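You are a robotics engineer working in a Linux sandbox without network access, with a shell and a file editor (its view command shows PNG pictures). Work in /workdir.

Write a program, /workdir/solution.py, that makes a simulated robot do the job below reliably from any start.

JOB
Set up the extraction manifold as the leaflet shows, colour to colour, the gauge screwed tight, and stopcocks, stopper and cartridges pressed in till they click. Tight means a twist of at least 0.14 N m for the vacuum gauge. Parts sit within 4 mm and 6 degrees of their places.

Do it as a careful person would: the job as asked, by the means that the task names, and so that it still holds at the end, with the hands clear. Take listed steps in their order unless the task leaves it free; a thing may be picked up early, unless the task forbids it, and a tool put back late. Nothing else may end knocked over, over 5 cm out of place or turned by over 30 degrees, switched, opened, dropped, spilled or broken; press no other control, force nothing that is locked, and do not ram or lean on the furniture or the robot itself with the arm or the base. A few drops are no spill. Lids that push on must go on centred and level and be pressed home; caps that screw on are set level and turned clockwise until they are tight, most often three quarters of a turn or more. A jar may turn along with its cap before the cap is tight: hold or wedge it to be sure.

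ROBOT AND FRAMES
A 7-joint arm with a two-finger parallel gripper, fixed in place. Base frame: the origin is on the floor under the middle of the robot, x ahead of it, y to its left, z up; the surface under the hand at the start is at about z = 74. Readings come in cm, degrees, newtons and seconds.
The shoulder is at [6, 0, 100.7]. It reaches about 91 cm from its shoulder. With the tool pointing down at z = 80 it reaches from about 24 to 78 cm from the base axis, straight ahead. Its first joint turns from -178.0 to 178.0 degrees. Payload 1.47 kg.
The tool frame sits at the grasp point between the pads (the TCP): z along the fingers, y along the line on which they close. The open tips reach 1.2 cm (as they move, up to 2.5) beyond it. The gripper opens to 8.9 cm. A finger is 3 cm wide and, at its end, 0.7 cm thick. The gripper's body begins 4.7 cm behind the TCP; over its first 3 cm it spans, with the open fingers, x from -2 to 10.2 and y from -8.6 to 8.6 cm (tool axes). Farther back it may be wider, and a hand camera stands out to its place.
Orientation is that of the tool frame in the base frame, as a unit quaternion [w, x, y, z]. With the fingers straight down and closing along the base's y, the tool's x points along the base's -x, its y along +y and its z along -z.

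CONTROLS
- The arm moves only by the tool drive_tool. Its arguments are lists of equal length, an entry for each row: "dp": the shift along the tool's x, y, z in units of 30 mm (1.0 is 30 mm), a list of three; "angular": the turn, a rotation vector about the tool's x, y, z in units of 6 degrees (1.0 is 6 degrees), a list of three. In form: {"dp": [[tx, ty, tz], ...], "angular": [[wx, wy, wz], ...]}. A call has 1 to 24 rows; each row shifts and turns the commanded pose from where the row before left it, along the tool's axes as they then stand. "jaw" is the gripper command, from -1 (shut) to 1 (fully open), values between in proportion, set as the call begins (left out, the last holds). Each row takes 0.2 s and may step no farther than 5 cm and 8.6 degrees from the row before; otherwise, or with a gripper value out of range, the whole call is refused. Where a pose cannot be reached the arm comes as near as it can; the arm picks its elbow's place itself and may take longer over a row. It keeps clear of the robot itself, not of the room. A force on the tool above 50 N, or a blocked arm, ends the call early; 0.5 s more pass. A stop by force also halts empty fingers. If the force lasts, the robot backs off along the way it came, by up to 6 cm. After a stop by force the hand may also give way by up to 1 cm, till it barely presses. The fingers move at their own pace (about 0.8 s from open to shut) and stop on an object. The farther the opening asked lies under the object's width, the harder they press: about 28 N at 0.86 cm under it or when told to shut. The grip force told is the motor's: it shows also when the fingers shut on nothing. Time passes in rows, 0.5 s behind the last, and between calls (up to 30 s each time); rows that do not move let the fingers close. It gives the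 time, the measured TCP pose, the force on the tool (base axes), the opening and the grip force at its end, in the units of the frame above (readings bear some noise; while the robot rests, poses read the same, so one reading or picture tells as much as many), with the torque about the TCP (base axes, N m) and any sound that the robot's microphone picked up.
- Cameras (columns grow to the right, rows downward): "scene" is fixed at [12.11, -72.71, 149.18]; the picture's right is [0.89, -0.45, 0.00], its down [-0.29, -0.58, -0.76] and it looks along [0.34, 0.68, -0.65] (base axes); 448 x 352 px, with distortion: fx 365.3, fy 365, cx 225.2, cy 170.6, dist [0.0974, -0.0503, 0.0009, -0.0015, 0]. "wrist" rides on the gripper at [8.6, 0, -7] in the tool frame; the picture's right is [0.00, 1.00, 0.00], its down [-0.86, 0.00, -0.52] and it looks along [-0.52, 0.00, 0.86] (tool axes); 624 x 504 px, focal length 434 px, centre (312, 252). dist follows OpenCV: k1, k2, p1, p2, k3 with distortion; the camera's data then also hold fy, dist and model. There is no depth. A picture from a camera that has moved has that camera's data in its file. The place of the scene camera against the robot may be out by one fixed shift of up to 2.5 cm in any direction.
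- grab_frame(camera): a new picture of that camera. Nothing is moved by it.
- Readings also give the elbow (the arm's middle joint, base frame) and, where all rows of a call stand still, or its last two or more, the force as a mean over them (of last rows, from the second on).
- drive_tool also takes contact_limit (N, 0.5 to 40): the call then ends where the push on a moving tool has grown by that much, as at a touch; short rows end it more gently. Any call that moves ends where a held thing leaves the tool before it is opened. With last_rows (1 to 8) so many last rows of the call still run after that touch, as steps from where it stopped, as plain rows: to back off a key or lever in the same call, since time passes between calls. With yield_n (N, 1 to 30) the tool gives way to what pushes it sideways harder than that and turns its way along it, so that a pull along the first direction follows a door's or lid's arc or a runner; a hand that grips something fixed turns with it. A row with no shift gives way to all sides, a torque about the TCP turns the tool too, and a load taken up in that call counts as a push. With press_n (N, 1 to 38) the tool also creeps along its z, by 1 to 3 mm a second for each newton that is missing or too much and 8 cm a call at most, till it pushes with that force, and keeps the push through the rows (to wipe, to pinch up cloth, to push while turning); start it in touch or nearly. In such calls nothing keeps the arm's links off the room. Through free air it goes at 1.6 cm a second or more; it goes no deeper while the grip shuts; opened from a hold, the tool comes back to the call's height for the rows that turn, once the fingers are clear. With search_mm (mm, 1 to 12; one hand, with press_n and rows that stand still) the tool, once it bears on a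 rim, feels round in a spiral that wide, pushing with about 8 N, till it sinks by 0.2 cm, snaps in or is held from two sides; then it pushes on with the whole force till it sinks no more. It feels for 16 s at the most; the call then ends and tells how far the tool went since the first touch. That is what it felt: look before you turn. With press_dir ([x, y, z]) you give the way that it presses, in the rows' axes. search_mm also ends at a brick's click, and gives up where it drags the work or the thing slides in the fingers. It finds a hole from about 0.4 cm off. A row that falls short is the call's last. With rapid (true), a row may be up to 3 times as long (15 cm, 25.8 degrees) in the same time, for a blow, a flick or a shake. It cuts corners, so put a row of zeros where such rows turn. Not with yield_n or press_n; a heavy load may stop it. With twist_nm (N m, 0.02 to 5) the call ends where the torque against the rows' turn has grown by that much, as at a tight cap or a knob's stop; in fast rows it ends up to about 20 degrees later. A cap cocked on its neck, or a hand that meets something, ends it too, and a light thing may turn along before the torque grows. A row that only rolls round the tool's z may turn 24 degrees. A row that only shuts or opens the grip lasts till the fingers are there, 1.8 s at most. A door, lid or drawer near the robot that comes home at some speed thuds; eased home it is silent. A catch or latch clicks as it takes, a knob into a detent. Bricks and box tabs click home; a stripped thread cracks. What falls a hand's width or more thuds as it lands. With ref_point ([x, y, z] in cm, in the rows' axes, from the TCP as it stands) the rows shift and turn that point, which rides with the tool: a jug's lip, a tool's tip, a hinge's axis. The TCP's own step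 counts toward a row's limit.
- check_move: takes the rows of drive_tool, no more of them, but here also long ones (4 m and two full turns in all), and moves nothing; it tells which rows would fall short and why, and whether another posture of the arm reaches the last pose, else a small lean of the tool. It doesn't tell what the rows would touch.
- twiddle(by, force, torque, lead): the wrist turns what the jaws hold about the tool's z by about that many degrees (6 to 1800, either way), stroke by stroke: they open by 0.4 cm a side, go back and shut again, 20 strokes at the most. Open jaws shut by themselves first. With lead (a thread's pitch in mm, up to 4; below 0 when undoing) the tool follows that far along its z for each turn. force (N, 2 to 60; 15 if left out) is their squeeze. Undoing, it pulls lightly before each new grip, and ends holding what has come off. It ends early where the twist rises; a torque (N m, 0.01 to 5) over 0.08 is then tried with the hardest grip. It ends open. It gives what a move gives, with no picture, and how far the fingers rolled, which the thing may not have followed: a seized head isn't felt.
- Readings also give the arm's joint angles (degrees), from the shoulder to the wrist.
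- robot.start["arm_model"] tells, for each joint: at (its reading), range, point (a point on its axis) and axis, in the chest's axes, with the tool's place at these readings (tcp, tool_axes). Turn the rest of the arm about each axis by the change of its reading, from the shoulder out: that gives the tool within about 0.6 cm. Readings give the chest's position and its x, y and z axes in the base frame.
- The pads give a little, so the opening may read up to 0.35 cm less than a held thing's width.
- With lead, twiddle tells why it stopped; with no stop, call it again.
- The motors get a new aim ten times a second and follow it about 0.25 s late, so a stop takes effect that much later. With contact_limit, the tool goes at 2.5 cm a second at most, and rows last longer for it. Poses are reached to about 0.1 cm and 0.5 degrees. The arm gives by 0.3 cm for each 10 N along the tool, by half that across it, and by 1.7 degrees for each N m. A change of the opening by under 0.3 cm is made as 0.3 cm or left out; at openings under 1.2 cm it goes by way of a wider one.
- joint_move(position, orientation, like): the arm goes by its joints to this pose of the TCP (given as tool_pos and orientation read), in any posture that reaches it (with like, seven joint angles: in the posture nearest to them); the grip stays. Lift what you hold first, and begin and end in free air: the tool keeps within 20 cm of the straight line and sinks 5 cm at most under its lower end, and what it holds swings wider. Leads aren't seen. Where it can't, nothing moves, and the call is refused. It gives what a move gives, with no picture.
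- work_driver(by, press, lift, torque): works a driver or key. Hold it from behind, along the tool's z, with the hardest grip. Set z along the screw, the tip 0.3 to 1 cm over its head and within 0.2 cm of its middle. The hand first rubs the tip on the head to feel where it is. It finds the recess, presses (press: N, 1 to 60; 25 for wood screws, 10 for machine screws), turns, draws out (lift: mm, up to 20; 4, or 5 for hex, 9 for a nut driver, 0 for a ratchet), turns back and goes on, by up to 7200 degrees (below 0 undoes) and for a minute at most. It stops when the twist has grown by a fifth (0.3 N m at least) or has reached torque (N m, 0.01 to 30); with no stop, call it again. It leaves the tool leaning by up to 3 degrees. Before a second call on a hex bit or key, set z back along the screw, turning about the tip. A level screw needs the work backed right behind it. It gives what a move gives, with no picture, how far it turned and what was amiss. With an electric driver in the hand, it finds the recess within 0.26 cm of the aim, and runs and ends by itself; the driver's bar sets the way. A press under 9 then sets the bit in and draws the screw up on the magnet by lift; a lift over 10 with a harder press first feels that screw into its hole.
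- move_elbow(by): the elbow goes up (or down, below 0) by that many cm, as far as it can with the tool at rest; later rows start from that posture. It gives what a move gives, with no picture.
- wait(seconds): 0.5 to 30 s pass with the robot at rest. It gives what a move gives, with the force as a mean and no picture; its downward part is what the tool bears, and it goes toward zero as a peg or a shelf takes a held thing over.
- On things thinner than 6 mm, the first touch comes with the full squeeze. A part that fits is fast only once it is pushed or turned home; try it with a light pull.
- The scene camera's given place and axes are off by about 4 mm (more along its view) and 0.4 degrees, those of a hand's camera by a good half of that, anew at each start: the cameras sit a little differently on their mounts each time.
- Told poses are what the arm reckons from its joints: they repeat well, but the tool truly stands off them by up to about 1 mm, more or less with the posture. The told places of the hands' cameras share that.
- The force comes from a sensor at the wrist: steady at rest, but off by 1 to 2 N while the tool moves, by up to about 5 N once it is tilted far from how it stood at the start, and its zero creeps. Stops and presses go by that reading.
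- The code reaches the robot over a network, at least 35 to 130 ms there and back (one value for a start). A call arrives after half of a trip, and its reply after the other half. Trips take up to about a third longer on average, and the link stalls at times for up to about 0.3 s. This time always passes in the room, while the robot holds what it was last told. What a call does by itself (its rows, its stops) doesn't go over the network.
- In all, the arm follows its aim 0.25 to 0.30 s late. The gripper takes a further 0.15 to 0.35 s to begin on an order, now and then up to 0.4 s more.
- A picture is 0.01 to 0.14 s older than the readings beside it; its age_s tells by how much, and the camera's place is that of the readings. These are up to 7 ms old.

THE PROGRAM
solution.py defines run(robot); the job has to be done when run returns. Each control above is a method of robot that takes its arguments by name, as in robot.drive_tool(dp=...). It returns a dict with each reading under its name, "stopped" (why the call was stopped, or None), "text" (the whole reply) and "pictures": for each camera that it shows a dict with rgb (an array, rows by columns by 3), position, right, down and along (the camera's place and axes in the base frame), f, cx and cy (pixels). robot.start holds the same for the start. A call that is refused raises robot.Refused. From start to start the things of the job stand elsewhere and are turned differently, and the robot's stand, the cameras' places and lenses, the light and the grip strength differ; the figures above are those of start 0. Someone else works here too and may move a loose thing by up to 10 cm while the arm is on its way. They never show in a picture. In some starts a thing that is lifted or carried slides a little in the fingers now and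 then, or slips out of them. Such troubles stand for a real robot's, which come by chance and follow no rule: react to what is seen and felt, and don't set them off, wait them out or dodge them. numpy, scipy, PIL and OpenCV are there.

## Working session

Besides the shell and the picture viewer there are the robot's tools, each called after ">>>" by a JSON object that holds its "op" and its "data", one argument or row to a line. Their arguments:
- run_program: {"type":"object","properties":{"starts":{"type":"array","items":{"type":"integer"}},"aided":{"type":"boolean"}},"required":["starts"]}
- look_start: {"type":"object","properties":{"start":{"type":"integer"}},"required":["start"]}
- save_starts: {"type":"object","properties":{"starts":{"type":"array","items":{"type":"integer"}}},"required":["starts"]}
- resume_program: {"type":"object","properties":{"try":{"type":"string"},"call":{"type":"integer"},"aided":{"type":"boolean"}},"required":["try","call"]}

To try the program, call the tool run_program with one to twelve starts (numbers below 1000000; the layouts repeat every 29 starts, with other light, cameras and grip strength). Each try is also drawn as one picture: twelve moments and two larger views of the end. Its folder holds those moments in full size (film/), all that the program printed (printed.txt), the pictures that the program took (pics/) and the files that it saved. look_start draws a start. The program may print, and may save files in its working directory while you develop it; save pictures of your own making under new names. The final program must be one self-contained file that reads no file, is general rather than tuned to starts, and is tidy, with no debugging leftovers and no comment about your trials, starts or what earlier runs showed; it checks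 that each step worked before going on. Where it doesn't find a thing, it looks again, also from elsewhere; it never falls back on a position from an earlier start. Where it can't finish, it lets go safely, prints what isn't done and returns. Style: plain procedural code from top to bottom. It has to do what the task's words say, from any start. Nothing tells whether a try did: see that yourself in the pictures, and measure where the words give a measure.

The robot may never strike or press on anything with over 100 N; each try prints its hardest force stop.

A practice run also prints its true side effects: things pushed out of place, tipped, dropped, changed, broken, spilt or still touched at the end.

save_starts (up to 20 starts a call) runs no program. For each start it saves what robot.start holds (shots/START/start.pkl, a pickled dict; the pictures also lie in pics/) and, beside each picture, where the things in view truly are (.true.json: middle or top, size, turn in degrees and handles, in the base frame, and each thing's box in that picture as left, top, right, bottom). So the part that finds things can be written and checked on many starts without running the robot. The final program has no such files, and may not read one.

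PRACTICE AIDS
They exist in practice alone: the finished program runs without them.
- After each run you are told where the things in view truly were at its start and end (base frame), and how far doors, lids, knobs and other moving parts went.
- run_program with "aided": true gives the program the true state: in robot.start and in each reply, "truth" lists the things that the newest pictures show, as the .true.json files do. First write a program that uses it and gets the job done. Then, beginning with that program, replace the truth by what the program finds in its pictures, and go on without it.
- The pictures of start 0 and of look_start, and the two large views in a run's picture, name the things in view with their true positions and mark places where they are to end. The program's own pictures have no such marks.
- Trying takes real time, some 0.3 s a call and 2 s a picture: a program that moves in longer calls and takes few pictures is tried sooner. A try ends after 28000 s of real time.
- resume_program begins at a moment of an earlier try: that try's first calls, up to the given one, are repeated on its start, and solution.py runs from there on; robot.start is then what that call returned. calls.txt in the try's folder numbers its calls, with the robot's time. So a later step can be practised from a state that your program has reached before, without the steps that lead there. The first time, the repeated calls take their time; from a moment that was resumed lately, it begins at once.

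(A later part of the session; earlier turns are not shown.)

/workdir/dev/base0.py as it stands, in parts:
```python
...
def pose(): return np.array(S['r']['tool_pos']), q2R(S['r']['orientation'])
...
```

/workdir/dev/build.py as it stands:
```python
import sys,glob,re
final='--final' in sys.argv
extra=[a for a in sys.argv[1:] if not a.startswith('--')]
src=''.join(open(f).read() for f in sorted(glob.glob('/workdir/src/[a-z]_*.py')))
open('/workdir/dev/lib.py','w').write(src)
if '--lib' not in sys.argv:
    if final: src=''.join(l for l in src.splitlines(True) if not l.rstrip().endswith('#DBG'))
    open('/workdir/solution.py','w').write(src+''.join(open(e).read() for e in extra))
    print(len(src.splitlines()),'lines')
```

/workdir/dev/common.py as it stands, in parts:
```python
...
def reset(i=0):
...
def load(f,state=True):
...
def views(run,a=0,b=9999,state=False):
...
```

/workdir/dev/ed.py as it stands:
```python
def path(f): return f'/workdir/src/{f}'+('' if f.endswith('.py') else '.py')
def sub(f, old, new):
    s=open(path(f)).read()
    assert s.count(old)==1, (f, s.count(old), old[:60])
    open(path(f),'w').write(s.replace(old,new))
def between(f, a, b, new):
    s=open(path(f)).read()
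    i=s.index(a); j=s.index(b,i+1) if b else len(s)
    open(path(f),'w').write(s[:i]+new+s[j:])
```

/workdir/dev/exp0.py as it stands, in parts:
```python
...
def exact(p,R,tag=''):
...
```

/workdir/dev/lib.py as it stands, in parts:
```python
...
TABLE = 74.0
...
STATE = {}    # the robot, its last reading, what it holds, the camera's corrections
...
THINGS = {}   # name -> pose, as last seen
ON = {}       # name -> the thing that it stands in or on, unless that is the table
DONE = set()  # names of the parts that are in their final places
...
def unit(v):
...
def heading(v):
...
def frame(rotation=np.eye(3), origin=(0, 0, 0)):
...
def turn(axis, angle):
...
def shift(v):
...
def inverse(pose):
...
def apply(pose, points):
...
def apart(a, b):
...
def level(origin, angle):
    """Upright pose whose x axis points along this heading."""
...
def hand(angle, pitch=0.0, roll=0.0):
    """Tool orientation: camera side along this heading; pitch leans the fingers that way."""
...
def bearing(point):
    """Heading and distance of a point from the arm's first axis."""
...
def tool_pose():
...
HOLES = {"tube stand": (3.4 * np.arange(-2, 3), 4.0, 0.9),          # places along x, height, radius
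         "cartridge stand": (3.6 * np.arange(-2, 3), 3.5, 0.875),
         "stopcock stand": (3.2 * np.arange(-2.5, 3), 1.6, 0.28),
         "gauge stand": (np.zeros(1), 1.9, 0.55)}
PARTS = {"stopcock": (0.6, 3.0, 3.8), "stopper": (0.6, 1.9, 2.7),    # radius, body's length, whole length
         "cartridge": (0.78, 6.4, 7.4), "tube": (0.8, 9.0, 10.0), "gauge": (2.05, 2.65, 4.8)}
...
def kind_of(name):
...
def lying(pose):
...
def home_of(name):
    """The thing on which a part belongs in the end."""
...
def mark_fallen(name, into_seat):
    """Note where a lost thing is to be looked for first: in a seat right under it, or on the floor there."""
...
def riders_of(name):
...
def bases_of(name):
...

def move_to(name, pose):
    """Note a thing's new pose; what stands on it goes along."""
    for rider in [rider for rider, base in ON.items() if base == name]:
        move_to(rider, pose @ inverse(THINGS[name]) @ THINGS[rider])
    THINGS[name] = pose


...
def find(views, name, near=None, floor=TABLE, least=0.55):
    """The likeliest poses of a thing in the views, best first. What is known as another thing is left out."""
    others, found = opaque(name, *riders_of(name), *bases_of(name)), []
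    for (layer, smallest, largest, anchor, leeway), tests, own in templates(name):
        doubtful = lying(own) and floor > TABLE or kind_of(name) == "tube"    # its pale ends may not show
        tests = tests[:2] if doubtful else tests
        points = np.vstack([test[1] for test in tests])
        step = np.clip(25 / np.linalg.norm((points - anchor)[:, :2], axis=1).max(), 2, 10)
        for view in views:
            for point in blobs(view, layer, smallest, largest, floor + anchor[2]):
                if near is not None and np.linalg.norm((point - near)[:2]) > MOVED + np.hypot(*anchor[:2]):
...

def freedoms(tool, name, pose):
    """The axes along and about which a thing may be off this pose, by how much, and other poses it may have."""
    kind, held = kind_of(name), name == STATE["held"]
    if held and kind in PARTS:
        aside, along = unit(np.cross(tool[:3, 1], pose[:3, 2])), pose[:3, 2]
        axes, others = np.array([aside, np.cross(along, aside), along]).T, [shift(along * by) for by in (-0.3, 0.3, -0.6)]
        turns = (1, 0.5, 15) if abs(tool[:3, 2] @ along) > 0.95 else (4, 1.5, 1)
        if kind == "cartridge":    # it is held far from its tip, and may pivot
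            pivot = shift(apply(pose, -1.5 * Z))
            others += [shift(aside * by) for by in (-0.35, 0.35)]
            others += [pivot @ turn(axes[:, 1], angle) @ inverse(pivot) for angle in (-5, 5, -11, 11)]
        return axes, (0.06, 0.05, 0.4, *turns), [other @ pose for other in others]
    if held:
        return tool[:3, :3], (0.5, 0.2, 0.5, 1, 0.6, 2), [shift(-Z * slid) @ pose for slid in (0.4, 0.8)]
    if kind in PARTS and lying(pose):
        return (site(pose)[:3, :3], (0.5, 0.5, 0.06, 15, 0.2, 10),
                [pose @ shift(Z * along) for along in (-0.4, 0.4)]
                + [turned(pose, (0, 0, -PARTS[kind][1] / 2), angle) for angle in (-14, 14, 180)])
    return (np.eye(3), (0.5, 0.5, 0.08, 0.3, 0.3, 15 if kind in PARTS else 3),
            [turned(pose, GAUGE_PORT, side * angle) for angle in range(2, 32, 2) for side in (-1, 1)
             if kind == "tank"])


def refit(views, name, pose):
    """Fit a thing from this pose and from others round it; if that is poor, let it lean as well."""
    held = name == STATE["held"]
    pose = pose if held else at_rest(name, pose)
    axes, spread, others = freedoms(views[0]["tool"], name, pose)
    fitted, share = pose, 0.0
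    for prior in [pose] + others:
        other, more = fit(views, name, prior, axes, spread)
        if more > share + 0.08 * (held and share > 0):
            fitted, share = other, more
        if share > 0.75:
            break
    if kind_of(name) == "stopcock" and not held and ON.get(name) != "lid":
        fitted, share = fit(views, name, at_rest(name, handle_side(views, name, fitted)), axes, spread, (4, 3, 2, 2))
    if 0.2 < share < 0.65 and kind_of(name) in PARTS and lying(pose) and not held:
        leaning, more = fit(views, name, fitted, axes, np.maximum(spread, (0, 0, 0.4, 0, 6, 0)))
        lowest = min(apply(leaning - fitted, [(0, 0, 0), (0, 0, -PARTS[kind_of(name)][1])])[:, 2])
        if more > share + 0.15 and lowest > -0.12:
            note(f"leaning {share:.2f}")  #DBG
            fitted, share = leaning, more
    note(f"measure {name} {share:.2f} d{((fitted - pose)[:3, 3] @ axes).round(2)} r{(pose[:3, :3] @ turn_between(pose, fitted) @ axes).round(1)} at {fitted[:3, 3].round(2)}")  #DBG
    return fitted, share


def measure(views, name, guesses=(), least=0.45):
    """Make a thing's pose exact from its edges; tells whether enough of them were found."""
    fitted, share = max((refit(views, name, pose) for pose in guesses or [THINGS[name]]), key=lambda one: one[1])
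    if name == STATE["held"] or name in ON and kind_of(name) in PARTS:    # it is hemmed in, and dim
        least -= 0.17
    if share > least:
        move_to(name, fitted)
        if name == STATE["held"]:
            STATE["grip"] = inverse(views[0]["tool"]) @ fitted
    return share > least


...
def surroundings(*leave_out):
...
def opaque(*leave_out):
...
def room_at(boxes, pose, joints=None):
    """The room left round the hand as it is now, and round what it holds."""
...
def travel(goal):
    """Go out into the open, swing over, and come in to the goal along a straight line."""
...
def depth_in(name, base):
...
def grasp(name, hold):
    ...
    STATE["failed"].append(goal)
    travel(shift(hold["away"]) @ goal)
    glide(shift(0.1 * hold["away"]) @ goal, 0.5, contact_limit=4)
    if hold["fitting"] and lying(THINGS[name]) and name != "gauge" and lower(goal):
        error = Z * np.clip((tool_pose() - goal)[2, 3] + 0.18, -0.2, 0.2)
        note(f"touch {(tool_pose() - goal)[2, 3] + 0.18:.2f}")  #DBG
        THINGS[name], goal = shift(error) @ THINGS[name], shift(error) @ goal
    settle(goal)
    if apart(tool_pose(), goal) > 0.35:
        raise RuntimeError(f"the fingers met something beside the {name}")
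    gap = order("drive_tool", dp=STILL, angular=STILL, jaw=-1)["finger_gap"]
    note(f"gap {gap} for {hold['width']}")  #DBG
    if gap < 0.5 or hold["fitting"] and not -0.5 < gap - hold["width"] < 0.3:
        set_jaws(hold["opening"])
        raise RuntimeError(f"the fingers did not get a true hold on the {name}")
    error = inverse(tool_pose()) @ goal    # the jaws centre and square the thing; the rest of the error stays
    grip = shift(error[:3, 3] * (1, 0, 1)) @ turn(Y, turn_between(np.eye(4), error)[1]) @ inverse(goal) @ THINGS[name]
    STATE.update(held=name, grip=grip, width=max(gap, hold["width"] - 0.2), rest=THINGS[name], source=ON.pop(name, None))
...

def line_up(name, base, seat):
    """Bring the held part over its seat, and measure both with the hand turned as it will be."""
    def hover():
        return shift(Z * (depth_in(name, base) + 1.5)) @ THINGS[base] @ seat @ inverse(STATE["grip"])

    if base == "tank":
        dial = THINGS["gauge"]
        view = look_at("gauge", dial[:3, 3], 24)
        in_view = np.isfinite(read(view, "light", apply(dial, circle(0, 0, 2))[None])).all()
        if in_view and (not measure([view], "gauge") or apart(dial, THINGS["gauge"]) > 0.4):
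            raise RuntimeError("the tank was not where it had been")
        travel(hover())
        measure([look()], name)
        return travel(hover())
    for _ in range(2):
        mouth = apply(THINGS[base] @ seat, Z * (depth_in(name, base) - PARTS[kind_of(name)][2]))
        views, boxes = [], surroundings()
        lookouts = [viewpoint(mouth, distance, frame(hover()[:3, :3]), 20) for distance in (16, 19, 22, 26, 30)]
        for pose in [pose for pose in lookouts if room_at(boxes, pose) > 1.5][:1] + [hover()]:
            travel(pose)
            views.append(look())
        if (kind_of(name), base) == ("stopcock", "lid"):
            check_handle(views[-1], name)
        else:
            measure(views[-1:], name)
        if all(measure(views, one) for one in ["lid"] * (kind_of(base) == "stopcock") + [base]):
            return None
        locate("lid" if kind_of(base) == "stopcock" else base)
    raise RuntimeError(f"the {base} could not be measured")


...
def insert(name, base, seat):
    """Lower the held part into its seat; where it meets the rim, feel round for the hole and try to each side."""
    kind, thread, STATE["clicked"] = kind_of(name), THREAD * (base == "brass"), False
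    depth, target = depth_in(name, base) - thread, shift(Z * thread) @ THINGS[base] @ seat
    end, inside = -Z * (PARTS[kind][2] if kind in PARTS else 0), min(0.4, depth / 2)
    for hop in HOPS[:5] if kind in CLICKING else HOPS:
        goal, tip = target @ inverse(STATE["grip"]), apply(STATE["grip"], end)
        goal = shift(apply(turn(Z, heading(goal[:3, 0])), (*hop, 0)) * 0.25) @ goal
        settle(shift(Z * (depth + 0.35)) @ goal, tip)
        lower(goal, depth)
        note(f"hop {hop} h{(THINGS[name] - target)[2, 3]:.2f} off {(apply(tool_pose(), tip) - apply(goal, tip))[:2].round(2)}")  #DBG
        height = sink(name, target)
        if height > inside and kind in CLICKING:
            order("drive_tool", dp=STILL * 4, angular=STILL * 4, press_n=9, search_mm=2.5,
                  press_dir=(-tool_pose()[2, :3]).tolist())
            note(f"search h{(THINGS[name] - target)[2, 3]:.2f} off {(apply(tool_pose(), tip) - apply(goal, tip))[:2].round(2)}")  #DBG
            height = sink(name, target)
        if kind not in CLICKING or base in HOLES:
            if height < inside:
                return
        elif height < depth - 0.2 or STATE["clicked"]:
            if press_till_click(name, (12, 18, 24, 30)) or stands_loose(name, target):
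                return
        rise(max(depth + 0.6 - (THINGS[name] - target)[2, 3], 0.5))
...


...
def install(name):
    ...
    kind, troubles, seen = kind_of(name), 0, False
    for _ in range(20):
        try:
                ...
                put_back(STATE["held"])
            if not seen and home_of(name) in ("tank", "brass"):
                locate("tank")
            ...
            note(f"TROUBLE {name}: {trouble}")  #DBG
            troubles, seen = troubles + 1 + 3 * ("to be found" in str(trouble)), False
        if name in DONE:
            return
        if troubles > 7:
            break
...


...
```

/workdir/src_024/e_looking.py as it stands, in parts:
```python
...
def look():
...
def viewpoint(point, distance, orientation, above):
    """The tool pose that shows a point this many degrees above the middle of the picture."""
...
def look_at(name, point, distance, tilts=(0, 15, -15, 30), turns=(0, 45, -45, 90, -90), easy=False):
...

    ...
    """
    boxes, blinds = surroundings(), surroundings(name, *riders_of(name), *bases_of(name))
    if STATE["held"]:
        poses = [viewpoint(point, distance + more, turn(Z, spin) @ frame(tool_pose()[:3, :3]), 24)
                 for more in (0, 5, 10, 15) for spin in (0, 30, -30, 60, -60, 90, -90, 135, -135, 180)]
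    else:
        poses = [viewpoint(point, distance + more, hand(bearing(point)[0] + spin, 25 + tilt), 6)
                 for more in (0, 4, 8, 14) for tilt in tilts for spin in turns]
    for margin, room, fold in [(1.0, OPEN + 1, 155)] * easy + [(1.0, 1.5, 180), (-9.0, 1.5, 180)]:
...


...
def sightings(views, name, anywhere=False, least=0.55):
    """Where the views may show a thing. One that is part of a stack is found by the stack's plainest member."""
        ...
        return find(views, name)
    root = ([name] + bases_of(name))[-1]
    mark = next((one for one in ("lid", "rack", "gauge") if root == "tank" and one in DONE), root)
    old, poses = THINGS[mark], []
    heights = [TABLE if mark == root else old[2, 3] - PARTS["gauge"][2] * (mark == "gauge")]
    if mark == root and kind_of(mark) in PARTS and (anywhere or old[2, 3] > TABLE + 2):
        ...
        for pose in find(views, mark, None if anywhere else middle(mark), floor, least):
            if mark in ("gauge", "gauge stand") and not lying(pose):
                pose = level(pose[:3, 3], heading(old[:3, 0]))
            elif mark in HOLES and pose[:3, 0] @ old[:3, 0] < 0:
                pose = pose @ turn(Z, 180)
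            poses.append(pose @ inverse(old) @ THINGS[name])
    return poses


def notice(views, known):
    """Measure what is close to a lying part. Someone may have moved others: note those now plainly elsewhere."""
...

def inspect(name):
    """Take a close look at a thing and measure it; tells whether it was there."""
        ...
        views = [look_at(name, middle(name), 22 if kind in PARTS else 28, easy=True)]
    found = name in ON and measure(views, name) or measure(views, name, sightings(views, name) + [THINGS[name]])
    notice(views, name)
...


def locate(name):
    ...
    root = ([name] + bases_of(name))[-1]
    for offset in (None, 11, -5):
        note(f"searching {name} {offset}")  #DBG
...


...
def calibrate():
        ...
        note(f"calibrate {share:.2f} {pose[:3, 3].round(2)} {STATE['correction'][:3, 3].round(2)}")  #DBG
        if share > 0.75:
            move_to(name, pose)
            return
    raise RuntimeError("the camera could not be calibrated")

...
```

View /workdir/v/b.png

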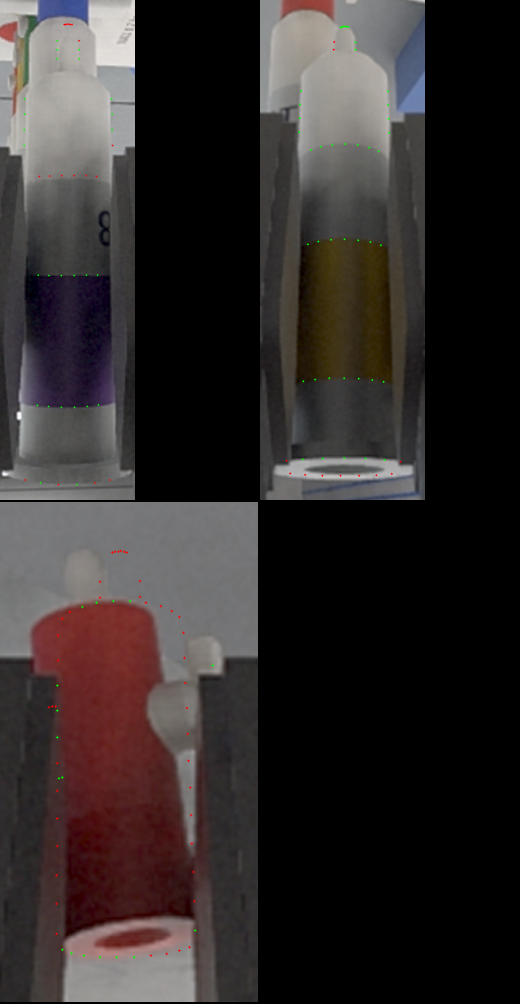

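View /workdir/v/a.png

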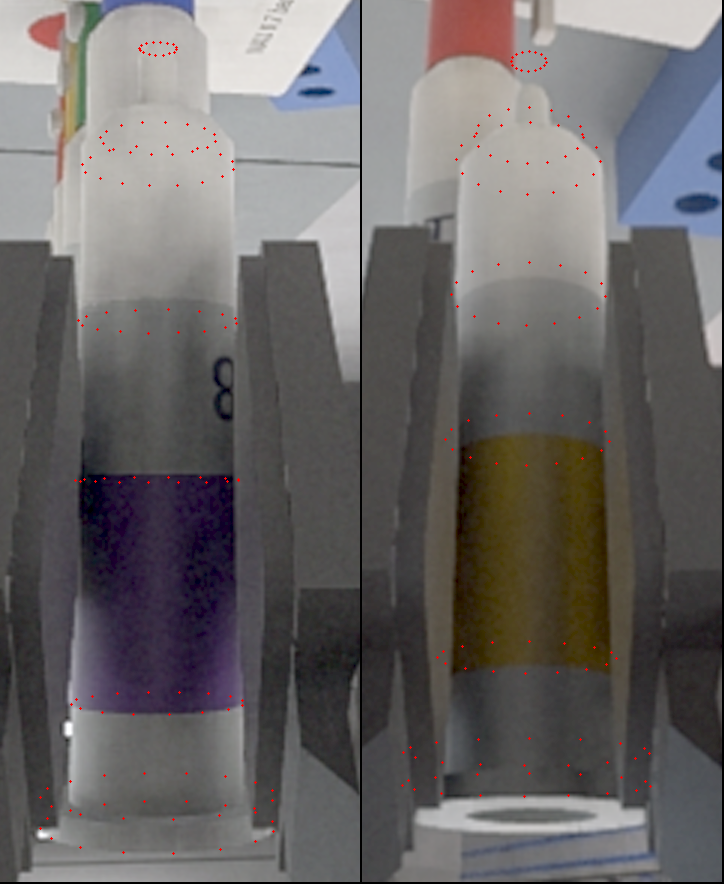

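```bash
cd /workdir; python - <<'EOF'
import sys; sys.path.insert(0,'dev')
from ed import *
between('c_vision','''def freedoms(''','''    if held:
        return tool''','''def freedoms(tool, name, pose):
    """The axes along and about which a thing may be off this pose, by how much, and other poses it may have."""
    kind, held = kind_of(name), name == STATE["held"]
    if held and kind in PARTS:
        aside, along = unit(np.cross(tool[:3, 1], pose[:3, 2])), pose[:3, 2]
        axes, pivot = np.array([aside, np.cross(along, aside), along]).T, shift(apply(pose, -Z))
        slides = [shift(along * slid) @ pose for slid in (-0.3, 0.3, -0.6)]
        leans = [pivot @ turn(axes[:, int(kind == "cartridge")], angle) @ inverse(pivot) @ pose
                 for angle in (-5, 5, -10, 10)]
        if abs(tool[:3, 2] @ along) > 0.95:
            return axes, (0.06, 0.05, 0.4, 1, 0.5, 15), slides
        if kind != "cartridge":
            return axes, (0.06, 0.05, 0.4, 4, 1.5, 1), slides + leans
        if apply(inverse(pose) @ tool, STATE["mount"][:3, 3])[2] < 0:    # only its flange's top shows how it leans
            return axes, (0.06, 0.05, 0.4, 4, 0.5, 1), slides
        return axes, (0.08, 0.05, 0.4, 4, 1.5, 1), slides + leans + [shift(aside * slid) @ pose for slid in (-0.4, 0.4)]
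''')
sub('c_vision','if more > share + 0.08 * (held and share > 0):','if more > share + 0.1 * (held and share > 0):')
EOF
cd dev; python t_held6.py cartridge stopcock stopper tube
```

```text
30 1062 yellow cartridge 0.37 0.84 [0.24 0.03 0.23]
38 1266 purple cartridge 0.18 0.69 [ 0.79 -0.01  0.09]
38 1277 purple cartridge 0.21 0.87 [0.78 0.   0.04]
38 1291 purple cartridge 0.25 0.69 [ 1.02 -0.    0.08]
38 1303 purple cartridge 0.25 0.71 [ 1.02 -0.    0.09]
38 1314 purple cartridge 0.27 0.85 [1.03 0.02 0.09]
38 1324 purple cartridge 0.24 0.79 [ 1.07 -0.    0.1 ]
cartridge min [ 0.18  0.51 -0.12 -0.11 -0.05] med [ 0.37  0.8  -0.04  0.   -0.01] sd [0.12 0.09 0.29 0.03 0.04] max [0.71 0.99 1.07 0.04 0.23]
11 0534 red stopcock 0.72 0.79 [-0.04 -0.22 -0.12]
11 0784 blue stopcock 0.28 0.73 [-0.04 -0.46 -0.02]
11 0883 blue stopcock 0.28 0.38 [ 0.06  0.03 -0.07]
13 0837 purple stopcock 0.3 0.41 [ 0.04  0.04 -0.06]
14 0468 red stopcock 0.64 0.69 [ 0.05 -0.36 -0.14]
30 0667 yellow stopcock 0.58 0.59 [ 0.03  0.24 -0.06]
30 0775 green stopcock 0.31 0.41 [ 0.03 -0.01 -0.03]
30 0935 purple stopcock 0.5 0.54 [-0.01  0.2  -0.05]
31 0437 red stopcock 0.58 0.71 [-0.13 -0.19 -0.25]
31 0766 blue stopcock 0.71 0.75 [-0.03 -0.06 -0.48]
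32 0817 purple stopcock 0.49 0.5 [-0.    0.2  -0.04]
34 0504 red stopcock 0.53 0.71 [ 0.03 -0.04 -0.25]
36 0470 red stopcock 0.62 0.67 [-0.04 -0.49 -0.1 ]
38 0647 green stopcock 0.37 0.42 [ 0.04  0.   -0.06]
38 0656 green stopcock 0.32 0.44 [-0.04  0.01  0.21]
39 0447 red stopcock 0.52 0.6 [-0.05 -0.34 -0.41]
41 0538 red stopcock 0.53 0.56 [-0.01  0.28 -0.11]
41 0621 yellow stopcock 0.52 0.55 [ 0.    0.27 -0.05]
41 0876 purple stopcock 0.53 0.55 [ 0.    0.21 -0.05]
stopcock min [ 0.28  0.38 -0.13 -0.49 -0.48] med [ 0.53  0.59  0.02  0.02 -0.04] sd [0.08 0.07 0.04 0.11 0.08] max [0.72 0.79 0.1  0.28 0.21]
stopper min [ 0.34  0.45 -0.02 -0.11 -0.11] med [ 0.57  0.65  0.02  0.02 -0.05] sd [0.12 0.1  0.02 0.08 0.04] max [0.72 0.76 0.08 0.17 0.03]
tube min [ 0.48  0.5  -0.08 -0.15 -0.07] med [0.65 0.72 0.08 0.02 0.03] sd [0.1  0.09 0.03 0.04 0.04] max [0.97 0.97 0.12 0.09 0.18]
```

```bash
cd /workdir/dev; cat > t_moved.py <<'EOF'
from common import *
reset(11); R='024_start11'
vs=views(R,1240,1327); load(f'/workdir/runs/{R}/v1251.pkl'); STATE['held']=None; del THINGS['blue cartridge']
print('old lid',THINGS['lid'][:3,3].round(1),heading(THINGS['lid'][:3,0]).round(1),'gauge',THINGS['gauge'][:3,3].round(1))
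for v in vs:
    out=[]
    for mark,fl in (('lid',84.),('gauge',THINGS['gauge'][2,3]-4.8),('tank',74.)):
        ps=find([v],mark,None,fl,0.5)
        out.append(f"{mark} "+' '.join(f"{p[:2,3].round(1)} {heading(p[:3,0]):.0f} s{max(s for s,q in STATE['found'] if q is p):.2f}" for p in ps if not lying(p)))
    print(v['name'][-5:],' | '.join(out))
EOF
python t_moved.py; B=1 python t_pics.py 24 11 0.55 3 1199 1206 1248 1251 1255 1258 1261 1264 1267
```

```text
old lid [34.9 45.7 84. ] -45.1 gauge [47.1 33.5 85.6]
v1248 lid  | gauge  | tank [ 5.4 47.1] -15 s0.65
v1251 lid  | gauge  | tank [19.7 28.7] 79 s0.64 [-5.4 47.5] -16 s0.63
v1255 lid  | gauge  | tank 
v1258 lid  | gauge  | tank 
v1261 lid  | gauge  | tank [12.1 62.1] -50 s0.63 [30.7 38.2] 123 s0.62
v1264 lid  | gauge  | tank 
v1267 lid  | gauge [47.2 25.9] 33 s0.74 | tank 
v1270 lid  | gauge [47.8 25.7] 2 s0.95 [43.5 30.3] 12 s0.61 | tank 
v1273 lid  | gauge [47.7 25.7] 23 s0.95 [39.9 28.9] 39 s0.63 | tank 
v1276 lid  | gauge  | tank 
v1279 lid  | gauge  | tank 
v1283 lid  | gauge  | tank 
v1287 lid  | gauge  | tank 
v1290 lid  | gauge  | tank 
v1294 lid  | gauge  | tank 
v1298 lid  | gauge [44.1 30.1] 40 s0.61 | tank 
v1301 lid  | gauge [47.7 25.7] 33 s0.95 | tank 
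v1304 lid  | gauge  | tank 
v1307 lid  | gauge  | tank 
v1310 lid  | gauge  | tank 
v1313 lid  | gauge  | tank 
v1317 lid  | gauge  | tank 
v1321 lid  | gauge  | tank 
v1324 lid  | gauge  | tank 
v1327 lid [37.4 39.2] -51 s0.62 | gauge  | tank [51.6 38.3] 160 s0.63
```

View /workdir/v/a.png

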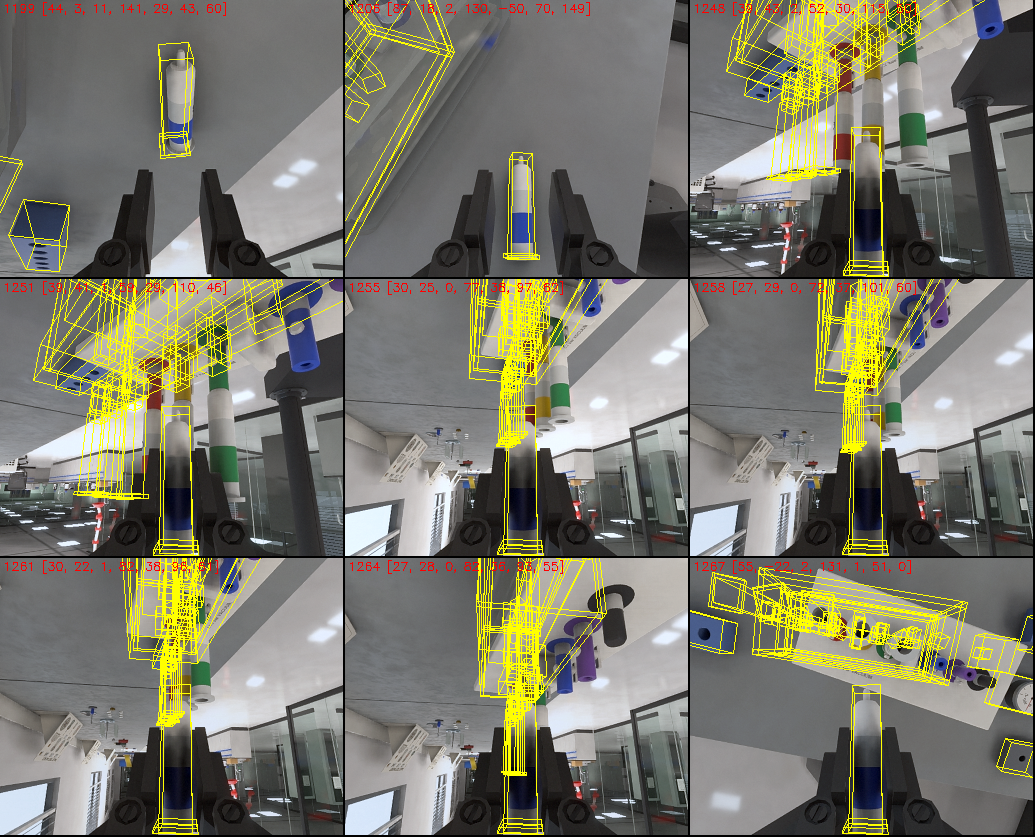

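```bash
cd /workdir; python - <<'EOF'
import sys; sys.path.insert(0,'dev')
from ed import *
sub('b_things','''def move_to(name, pose):''','''def root_of(name):
    return ([name] + bases_of(name))[-1]


def move_to(name, pose):''')
sub('c_vision','''others, found = opaque(name, *riders_of(name), *bases_of(name)), []''','''others, found = opaque(root_of(name), *riders_of(root_of(name))), []''')
sub('c_vision','''             if kind == "tank"])''','''             if kind == "tank" or kind == "lid" and name in DONE])''')
sub('c_vision','''        if share > 0.75:
            break
    if kind_of(name) == "stopcock"''','''        if share > (0.55 if name in DONE else 0.75):
            break
    if kind_of(name) == "stopcock"''')
sub('c_vision','''    if share > least:
        move_to(name, fitted)
''','''    if share > least:
        if name == "lid" and name in DONE:
            move_to("tank", level((*fitted[:2, 3], TABLE), heading(fitted[:3, 0])))
        move_to(name, fitted)
''')
sub('e_looking','''    boxes, blinds = surroundings(), surroundings(name, *riders_of(name), *bases_of(name))
    if STATE["held"]:
''','''    boxes, blinds = surroundings(), surroundings(name, *riders_of(name), *bases_of(name))
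    if STATE["held"] in ("rack", "lid"):
''')
sub('e_looking','''        poses = [viewpoint(point, distance + more, hand(bearing(point)[0] + spin, 25 + tilt), 6)
''','''        distance, above = (distance + 6, 14) if STATE["held"] else (distance, 6)
        poses = [viewpoint(point, distance + more, hand(bearing(point)[0] + spin, 25 + tilt), above)
''')
between('e_looking','''    root = ([name] + bases_of(name))[-1]
    mark =''','''    old, poses = THINGS[mark], []''','''    root = root_of(name)
    mark = "gauge" if root == "tank" and "gauge" in DONE else root
''')
sub('e_looking','''heights = [TABLE if mark == root else old[2, 3] - PARTS["gauge"][2] * (mark == "gauge")]''','''heights = [TABLE if mark == root else old[2, 3] - PARTS["gauge"][2]]''')
sub('e_looking','''            if mark in ("gauge", "gauge stand") and not lying(pose):
                pose = level(pose[:3, 3], heading(old[:3, 0]))
            elif mark in HOLES and pose[:3, 0] @ old[:3, 0] < 0:
                pose = pose @ turn(Z, 180)
            poses.append(pose @ inverse(old) @ THINGS[name])
''','''            if mark in ("gauge", "gauge stand") and not lying(pose):
                pose = level(pose[:3, 3], heading(old[:3, 0]))
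            elif mark in HOLES and pose[:3, 0] @ old[:3, 0] < 0:
                pose = pose @ turn(Z, 180)
            if mark == root or not lying(pose):
                poses.append(pose @ inverse(old) @ THINGS[name])
''')
between('e_looking','''    found = name in ON and measure(views, name) or''','''    for offset in (None, 11, -5):''','''    guesses = [] if rides(name) else sightings(views, name)
    found = measure(views, name, guesses + [THINGS[name]])
    notice(views, name)
    return found


def locate(name):
    """Make a thing's pose exact. Where it has gone, look farther and farther afield."""
    if name == "tank" and "lid" in DONE:
        name = "lid"
    if inspect(name):
        return
    if rides(name):
        locate(ON[name])
        if inspect(name) or name in ("brass", *DONE):
            return
        mark_fallen(name, False)
    root = root_of(name)
''')
sub('e_looking','''def inspect(name):''','''def rides(name):
    """Whether a thing is found by what it stands on. The closed lid is not, since it hides the tank."""
    return name in ON and not (name == "lid" and name in DONE)


def inspect(name):''')
between('g_handling','''def line_up(''','''    if base == "tank":''','''def line_up(name, base, seat):
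    """Bring the held part over its seat, and measure both with the hand turned as it will be."""
    def hover():
        return shift(Z * (depth_in(name, base) + 1.5)) @ THINGS[base] @ seat @ inverse(STATE["grip"])

    def lookout(higher):
        """The nearest pose, if there is one, that shows the seat's mouth from this much over the hovering one."""
        mouth, boxes = apply(THINGS[base] @ seat, Z * (depth_in(name, base) - length)), surroundings()
        poses = [viewpoint(mouth, distance, frame(hover()[:3, :3]), 20) for distance in (16, 19, 22, 26, 30, 35)]
        return [pose for pose in poses if (pose - hover())[2, 3] > higher and room_at(boxes, pose) > 1.5][:1]

''')
between('g_handling','''    for _ in range(2):
        mouth =''','''        if (kind_of(name), base) == ("stopcock", "lid"):''','''    length, guide = PARTS[kind_of(name)][2], "lid" if kind_of(base) == "stopcock" else base
    if root_of(base) == "tank":    # someone may have moved the manifold, so look from over its top first
        for pose in lookout(length - depth_in(name, base) + 0.5):
            travel(pose)
            if not measure([look()], guide):
                locate(guide)
    for _ in range(2):
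        views = []
        for pose in lookout(-9) + [hover()]:
            travel(pose)
            views.append(look())
''')
sub('g_handling','''        if all(measure(views, one) for one in ["lid"] * (kind_of(base) == "stopcock") + [base]):
            return None
        locate("lid" if kind_of(base) == "stopcock" else base)
''','''        if measure(views, guide) and (base == guide or measure(views, base)):
            return None
        locate(guide)
''')
sub('h_steps','''            if not seen and home_of(name) in ("tank", "brass"):''','''            if not seen and (troubles or home_of(name) in ("tank", "brass")):''')
sub('g_handling','''        elif height < depth - 0.2 or STATE["clicked"]:''','''        elif -0.9 < height < depth - 0.2 or STATE["clicked"]:''')
EOF
cd dev; cat > t_moved2.py <<'EOF'
from common import *
reset(11); R='024_start11'
vs=views(R,1264,1327)
for v in vs:
    load(f'/workdir/runs/{R}/v1251.pkl'); STATE['held']=None; del THINGS['blue cartridge']; STATE['log']=[]
    ps=sightings([v],'lid',True)
    if ps:
        t=time.time(); ok=measure([v],'lid',ps+[THINGS['lid']]); t=time.time()-t
        ok2=measure([v],'lid')
        print(v['name'][-5:],ok,ok2,round(t,1),THINGS['lid'][:3,3].round(2),heading(THINGS['lid'][:3,0]).round(1),[l.split()[4] for l in STATE['log']])
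EOF
python t_moved2.py; sed -n '/def sightings/,/^def take_stock/p' ../src/e_looking.py
```

```text
v1267 False False 1.7 [34.94 45.66 84.02] -45.1 ['0.43', '0.10', '0.10']
v1270 True True 1.9 [37.23 39.18 84.03] -52.3 ['0.48', '0.17', '0.86']
v1273 False False 0.5 [34.94 45.66 84.02] -45.1 ['0.01', '0.00', '0.00']
v1301 True True 0.3 [36.71 38.72 84.  ] -47.9 ['0.58', '0.00', '1.00']
v1324 False False 1.4 [34.94 45.66 84.02] -45.1 ['0.04', '0.18', '0.18']
def sightings(views, name, anywhere=False, least=0.55):
    """Where the views may show a thing. One that is part of a stack is found by the stack's plainest member."""
    if name == "leaflet":
        return find_leaflet(views) if "tank" in THINGS else []
    if name not in THINGS:
        return find(views, name)
    root = root_of(name)
    mark = "gauge" if root == "tank" and "gauge" in DONE else root
    old, poses = THINGS[mark], []
    heights = [TABLE if mark == root else old[2, 3] - PARTS["gauge"][2]]
    if mark == root and kind_of(mark) in PARTS and (anywhere or old[2, 3] > TABLE + 2):
        heights = floors()
    for floor in heights:
        for pose in find(views, mark, None if anywhere else middle(mark), floor, least):
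            if mark in ("gauge", "gauge stand") and not lying(pose):
                pose = level(pose[:3, 3], heading(old[:3, 0]))
            elif mark in HOLES and pose[:3, 0] @ old[:3, 0] < 0:
                pose = pose @ turn(Z, 180)
            if mark == root or not lying(pose):
                poses.append(pose @ inverse(old) @ THINGS[name])
    return poses


def notice(views, known):
    """Measure what is close to a lying part. Someone may have moved others: note those now plainly elsewhere."""
    around, loose = apply(THINGS[known], load_points(known)), lying(THINGS[known])
    for name in SURVEYED:
        if name in THINGS and name not in (known, "leaflet", "tank", STATE["held"], *ON):
            moved = [pose for pose in sightings(views, name, least=0.8)[:1] if apart(pose, THINGS[name]) > 1.5]
            close = loose and distances(stack([(THINGS[name], BOXES[kind_of(name)][0])]), around).min() < 2.5
            if (moved or close) and not measure(views, name, least=0.6) and moved and measure(views, name, moved, 0.65):
                print(f"The {name} has been moved.")


def rides(name):
    """Whether a thing is found by what it stands on. The closed lid is not, since it hides the tank."""
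    return name in ON and not (name == "lid" and name in DONE)


def inspect(name):
    """Take a close look at a thing and measure it; tells whether it was there."""
    kind = kind_of(name)
    if kind in ("tank", "brass"):
        point, distance = ((3, 0, 11), 29) if kind == "tank" else (GAUGE_PORT, 20)
        views = [look_at(name, apply(THINGS[name], point), distance)]
    elif kind in PARTS and kind != "gauge" and name in ON:
        views = [look_at(name, THINGS[name][:3, 3] - 2 * Z, 20, (30, -25, 15, 40))]
    else:
        views = [look_at(name, middle(name), 22 if kind in PARTS else 28, easy=True)]
    guesses = [] if rides(name) else sightings(views, name)
    found = measure(views, name, guesses + [THINGS[name]])
    notice(views, name)
    return found


def locate(name):
    """Make a thing's pose exact. Where it has gone, look farther and farther afield."""
    if name == "tank" and "lid" in DONE:
        name = "lid"
    if inspect(name):
        return
    if rides(name):
        locate(ON[name])
        if inspect(name) or name in ("brass", *DONE):
            return
        mark_fallen(name, False)
    root = root_of(name)
    for offset in (None, 11, -5):
        note(f"searching {name} {offset}")  #DBG
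        views = [look_at(name, middle(name), 34, easy=True)] if offset is None else survey(offset)
        for pose in sightings(views, name, anywhere=True):
            move_to(root, pose @ inverse(THINGS[name]) @ THINGS[root])
            if inspect(name):
                return
    raise RuntimeError(f"the {name} is not to be found")


def take_stock():
```

```bash
cd /workdir/dev; python lg.py 24 38 "red cartridge" | grep -v deviates | cut -c1-150 | head -60; grep -h TROUBLE ../runs/024_*/log.txt | cut -d' ' -f3- | sed -E 's/(red|green|blue|yellow|purple) //g' | sort | uniq -c
```

```text
915 === red ct
920 m red ct 1.00 d[-.18 .39 -.01] r[-.1 0 -.9] at [51.66 -17.3 75.04]
920 m red ct 1.00 d[-.6 .06 .01] r[0 0 -.4] at [51.66 -17.3 75.06]
920 m sc stand .98 d[.04 0 -.04] r[0 0 -.1] at [46.08 -28.59 73.96]
920 m blue ct .97 d[.29 -.26 0] r[5.9 0 3.3] at [49.99 -31.17 75.05]
920 plan red ct -> None cost 20.4 ease 0 berth -.25 hold 7.4 w1.6 pitch -10 head -0 seat [32.4 -34.7 75.] 11
925 m red ct .88 d[.07 -.02 .01] r[-.2 0 0] at [51.63 -17.36 75.06]
927 TROUBLE red ct: the fingers met something beside the red ct
932 m red ct 1.00 d[-.19 .37 -.01] r[-.3 0 -.8] at [51.65 -17.27 75.04]
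932 m red ct 1.00 d[-.09 .01 -.01] r[0 0 .1] at [51.65 -17.27 75.04]
932 m sc stand 1.00 d[.02 .01 -.05] r[0 0 0] at [46.09 -28.58 73.95]
932 m blue ct .97 d[.02 -.01 0] r[.2 0 .1] at [50 -31.15 75.05]
932 plan red ct -> None cost 21.2 ease 0 berth -.25 hold 8.3 w1.6 pitch -10 head -0 seat [32.4 -34.7 75.] 11
937 m red ct .86 d[.13 .01 .01] r[-.4 0 -.1] at [51.65 -17.4 75.06]
939 TROUBLE red ct: the fingers met something beside the red ct
944 m red ct 1.00 d[-.19 .38 -.01] r[-.3 0 -.8] at [51.66 -17.29 75.04]
944 m red ct 1.00 d[-.11 .01 -.01] r[0 0 .1] at [51.67 -17.29 75.04]
944 m sc stand 1.00 d[.06 -.05 -.02] r[0 0 0] at [46.15 -28.63 73.98]
944 m blue ct .97 d[-.01 -.05 0] r[.7 0 .3] at [50.04 -31.18 75.05]
944 plan red ct -> None cost 22.1 ease 0 berth -.25 hold 8.9 w1.6 pitch 10 head 0 seat [66.1 -1.7 75.] 92
949 m red ct .94 d[.05 -.03 0] r[-.2 0 -.1] at [51.63 -17.34 75.05]
951 TROUBLE red ct: the fingers met something beside the red ct
956 m red ct 1.00 d[-.2 .36 -.01] r[-.2 0 -.6] at [51.63 -17.27 75.04]
956 m red ct 1.00 d[-.07 -.01 -.01] r[0 0 .1] at [51.63 -17.27 75.04]
956 m sc stand 1.00 d[-.04 .01 -.03] r[0 0 0] at [46.11 -28.61 73.97]
956 m blue ct .97 d[.01 .05 0] r[-.3 0 -.1] at [50 -31.16 75.05]
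956 plan red ct -> None cost 22.2 ease 0 berth -.25 hold 9.2 w1.6 pitch -10 head -0 seat [32.4 -34.7 75.] 11
961 m red ct .82 d[.18 .01 0] r[-.1 0 -.1] at [51.62 -17.45 75.05]
963 TROUBLE red ct: the fingers met something beside the red ct
968 m red ct 1.00 d[-.2 .37 -.01] r[-.3 0 -.8] at [51.65 -17.27 75.04]
968 m red ct 1.00 d[-.18 .02 -.01] r[0 0 .1] at [51.65 -17.27 75.04]
968 m sc stand 1.00 d[.03 .01 0] r[0 0 0] at [46.14 -28.61 74.]
968 m blue ct .97 d[0 -.03 0] r[.1 0 0] at [50.03 -31.16 75.05]
968 plan red ct -> None cost 23.3 ease 0 berth -.25 hold 9.8 w1.6 pitch 10 head 180 seat [66.1 -1.7 75.] 92
973 m red ct .97 d[-.03 0 -.01] r[0 0 0] at [51.65 -17.23 75.04]
975 TROUBLE red ct: the fingers met something beside the red ct
980 m red ct 1.00 d[-.18 .41 -.01] r[-.3 0 -1.1] at [51.65 -17.28 75.04]
980 m red ct 1.00 d[.05 0 -.01] r[0 0 -.2] at [51.65 -17.28 75.04]
980 m sc stand .98 d[-.01 -.01 -.03] r[0 0 .2] at [46.13 -28.62 73.97]
980 m blue ct .97 d[0 .01 0] r[.1 0 .1] at [50.02 -31.17 75.05]
980 plan red ct -> None cost 24.9 ease 0 berth -.25 hold 10.3 w7.6 pitch -27 head 75 seat [35.3 -13.5 75.] 9
985 m red ct .55 d[.02 .09 -.03] r[-.9 0 -.8] at [51.74 -17.31 75.02]
988 gap 6.69 for 7.551608824899038
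998 m red ct .99 d[.49 -.4 -.03] r[2.9 0 1.] at [35.89 -13.87 75.02]
998 plan red ct -> None cost 14.9 ease 1 berth .15 hold 1.8 w1.6 pitch 0 head 180 seat [66.1 -1.7 75.] 92
1004 m red ct .97 d[-.07 -.02 .03] r[.8 -.1 .1] at [35.82 -13.9 75.08]
1009 gap 1.52 for 1.5600000000000005
1020 m red ct .89 d[-.09 .01 .02] r[1.2 0 .3] at [66.11 -1.79 75.07]
1020 plan red ct -> red sc cost 1.6 ease 1 berth .15 hold 1.6 w1.6 pitch 60 head 0 seat [0 0 6.6] -75
1028 m red ct .97 d[.06 .01 .02] r[.4 0 .1] at [66.1 -1.73 75.07]
1034 gap 1.44 for 1.56
1044 m red ct .48 d[-.02 .01 -.01] r[.1 .3 0] at [51.86 15.73 100.92]
1044 m lid .86 d[-.01 .05 0] r[0 -.1 -.1] at [51.9 7.44 83.96]
1044 m red sc .70 d[.06 .02 -.06] r[-.1 0 1.] at [51.88 15.93 91.9]
1047 hop (0, 0) h.88 off [.08 -.02]
1048 press 7 F[.7, -1.0, 6.7] at [51.9 15.94 99.18]
1049 press 7 F[.8, -1.0, 6.5] at [51.9 15.94 99.18]
1050 search h.42 off [.02 -.03]
1051 press 7 F[-1.4, 1.1, 5.9] at [51.93 15.87 98.92]
1052 press 12 F[.5, .9, 7.0] at [51.9 15.87 98.77]
      2 TROUBLE cartridge: the cartridge slipped out of the fingers
      1 TROUBLE cartridge: the cartridge was not where it had been
      1 TROUBLE cartridge: the cartridge would not go into the stopcock
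      5 TROUBLE cartridge: the fingers met something beside the cartridge
      4 TROUBLE cartridge: the hand met something on its way in
      1 TROUBLE cartridge: the lid is not to be found
      1 TROUBLE gauge: the gauge was not where it had been
      1 TROUBLE lid: the lid slipped out of the fingers
      2 TROUBLE stopcock: the fingers did not get a true hold on the stopcock
      6 TROUBLE stopcock: the stopcock has turned in the fingers
      4 TROUBLE stopcock: the stopcock slipped out of the fingers
      2 TROUBLE stopper: the fingers did not get a true hold on the stopper
      1 TROUBLE stopper: the stopper was not where it had been
```

```bash
cd /workdir/dev; B=1 python t_pics.py 24 38 0.8 2 920 925 949 985; grep -n "^92[5-7] \|^93[7-9] \|^9[56][0-3] " ../runs/024_start38/log.txt | grep drive | cut -c1-220
```

```text
374:927 t1638 drive_tool: stopped in row 1: the force on the tool changed by as much a heard None F[-1.0, -0.4, 1.2] at [51.38, -21.28, 77.3]
382:939 t1680 drive_tool: stopped in row 1: the force on the tool changed by as much a heard None F[-1.0, -1.1, 1.3] at [51.25, -22.18, 77.29]
390:951 t1724 drive_tool: stopped in row 1: the force on the tool changed by as much a heard None F[-0.5, -0.4, 1.0] at [51.49, -19.78, 77.27]
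398:963 t1769 drive_tool: stopped in row 1: the force on the tool changed by as much a heard None F[-0.7, -0.7, 0.9] at [51.33, -23.22, 77.32]
```

View /workdir/v/a.png

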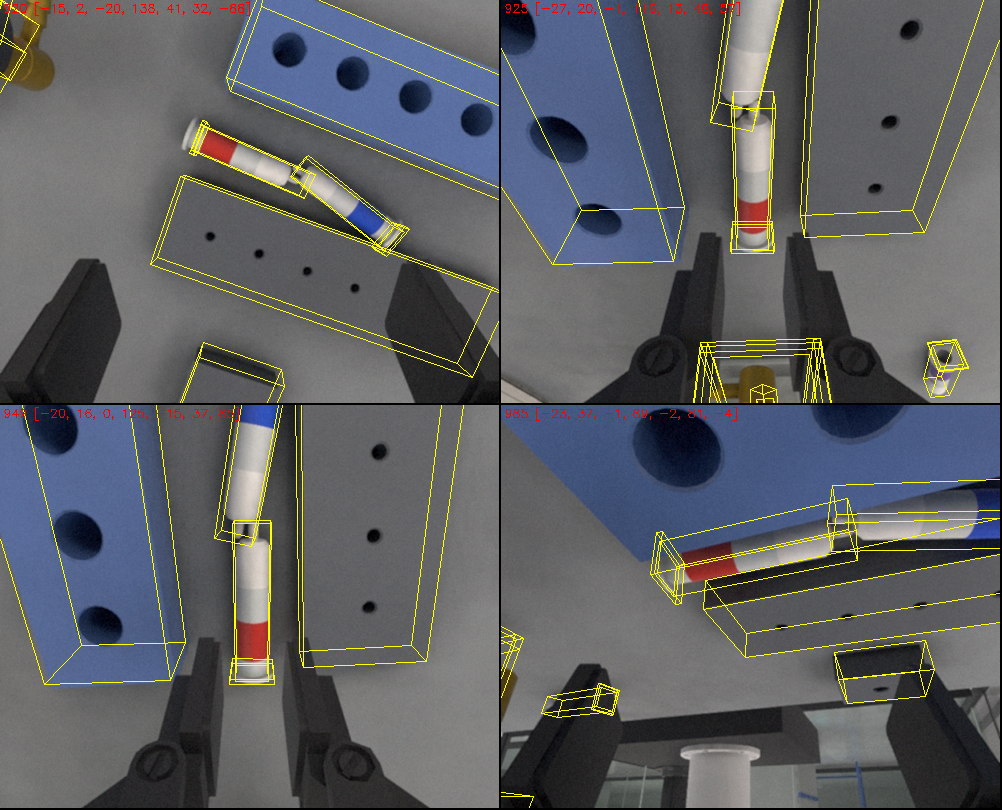

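```bash
cd /workdir; python - <<'EOF'
import sys; sys.path.insert(0,'dev')
from ed import *
sub('g_handling','''    if apart(tool_pose(), goal) > 0.35:
''','''    if apart(tool_pose(), goal) > (0.35 if hold["fitting"] else 0.6):
''')
sub('h_steps','for _ in range(20):','for _ in range(24):')
sub('h_steps','if troubles > 7:','if troubles > 9:')
sub('h_steps','troubles + 1 + 3 * (','troubles + 1 + 4 * (')
EOF
cd dev; cat dry.py t_dry.py; ls ../shots
```

```text
"""kinematic stand-in for the robot: exercises planning and motion without pictures"""
from common import *
class Refused(Exception): pass
class Dry:
    Refused=Refused
    def __init__(s,joints,gap=8.88):
        s.q=np.radians(joints); s.pose=forward(s.q)[0]; s.gap=gap; s.t=0; s.width=1.2; s.warn=[]; s.high=0; s.carry=0
    def reply(s,**k):
        return dict({'t':s.t,'tool_pos':s.pose[:3,3].tolist(),'orientation':quaternion(s.pose),'joint angles':np.degrees(s.q).tolist(),'finger_gap':s.gap,'stopped':None,'ft_force':[0,0,0]},**k)
    def wait(s,seconds): s.t+=seconds; return s.reply()
    def track(s,pose):
        q=s.q
        for i in range(30):
            tool,points,axes=forward(q)
            e=np.r_[(pose[:3,3]-tool[:3,3])/30,cv2.Rodrigues(pose[:3,:3]@tool[:3,:3].T)[0].ravel()]
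            if np.linalg.norm(e)<1e-3: break
            J=np.vstack([np.cross(axes,tool[:3,3]-points).T/30,axes.T]); st=J.T@np.linalg.solve(J@J.T+1e-4*np.eye(6),e)
            q=np.clip(q+st*min(1,.3/np.abs(st).max()),ARM['limits'][:,0],ARM['limits'][:,1])
        else: s.warn.append(f'unreach{pose[:3,3].round()}')
        s.q,s.pose=q,pose
    def drive_tool(s,dp,angular,jaw=None,**k):
        if jaw is not None: s.gap=s.width if jaw==-1 and s.width else (jaw+1)/2*8.88
        p=s.pose
        for d,a in zip(dp,angular):
            assert np.linalg.norm(d)*3<5 and np.linalg.norm(a)*6<8.6
            p=p@frame(cv2.Rodrigues(np.radians(np.array(a,float)*6))[0],np.array(d)*3); s.track(p); s.t+=.2
        s.t+=.5
        if STATE['held']: s.high=max(s.high,p[2,3])
        return s.reply()
    def joint_move(s,position,orientation,like):
        q=np.radians(like); s.t+=1+np.degrees(np.abs(q-s.q).max())/45
        if STATE['held']: s.high=max(s.high,max(forward(j)[0][2,3] for j in swing(s.q,q)))
        s.q=q; STATE['reading']=dict(STATE['reading'],tool_pos=position,orientation=orientation); s.pose=tool_pose(); return s.reply()
    def twiddle(s,**k): return s.reply(**{'fingers rolled':900,'stopped':'rose to the torque'})
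def patch():
    lib.note=lambda t: STATE.setdefault('log',[]).append(t)
    lib.look=lambda: dict(tool=tool_pose()); lib.measure=lambda *a,**k: True; lib.notice=lambda *a:None; lib.sightings=lambda *a,**k:[]
    lib.handle_score=lambda *a:100; lib.read=lambda *a:np.ones(1)
    def lower(goal,mouth=0): glide(goal); return True
    lib.lower=lower
    def press(force,*a,**k): STATE['clicked']|=force>10
    lib.press=press
    g=lib.grasp
    def grasp(name,hold): STATE['robot'].width=hold['width']; return g(name,hold)
    lib.grasp=grasp
def start(joints=None,gap=8.88):
    r=Dry(joints or STATE['reading']['joint angles'],gap); STATE.update(robot=r,reading=r.reply(),clicked=False,turned=False,log=[]); return r
os.chdir('/tmp')
"""whole job without pictures on surveyed layouts: t_dry.py starts"""
from dry import *
from t_plan import stock
import io,contextlib
for i in map(int,sys.argv[1:]):
    stock(i); 
    if i==int(sys.argv[1]): patch()
    r=start(); out=[]; t0=time.time()
    for n in STEPS:
        STATE['log']=[]; r.high=0; t=time.time(); r.warn=[]
        with contextlib.redirect_stdout(io.StringIO()):
            try: install(n)
            except RuntimeError: STATE['log'].append('TROUBLE x: GAVE UP'); STATE['held']=None; ON[n]=home_of(n); THINGS[n]=THINGS[ON[n]]@seats(n,ON[n])[0]; DONE.add(n)
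        o=[]
        for l in STATE['log']:
            if l.startswith('plan'): b=l.split('-> ')[1].split(' cost')[0]; o.append(('T' if b=='None' else 'S' if 'stand' in b else 'H')+l.split('cost ')[1].split('.')[0]+'!'*('ease 1' not in l)+'!'*('berth -' in l))
            if l.startswith('way'): o.append('w'+l[-1])
            if l.startswith('TROUBLE'): o.append('<'+l.split(': ')[1][:28]+'>')
        out.append(''.join(w[0] for w in n.split())+':'+','.join(o)+(f'^{r.high:.0f}' if r.high>108 else '')+(f'({time.time()-t:.0f}s)' if time.time()-t>12 else '')+(str(r.warn[:1]) if r.warn else ''))
    print(i,f'{time.time()-t0:.0f}s robot {r.t:.0f}s',' '.join(out),flush=True)
0
1
10
11
12
13
14
2
3
4
5
6
7
8
9
```

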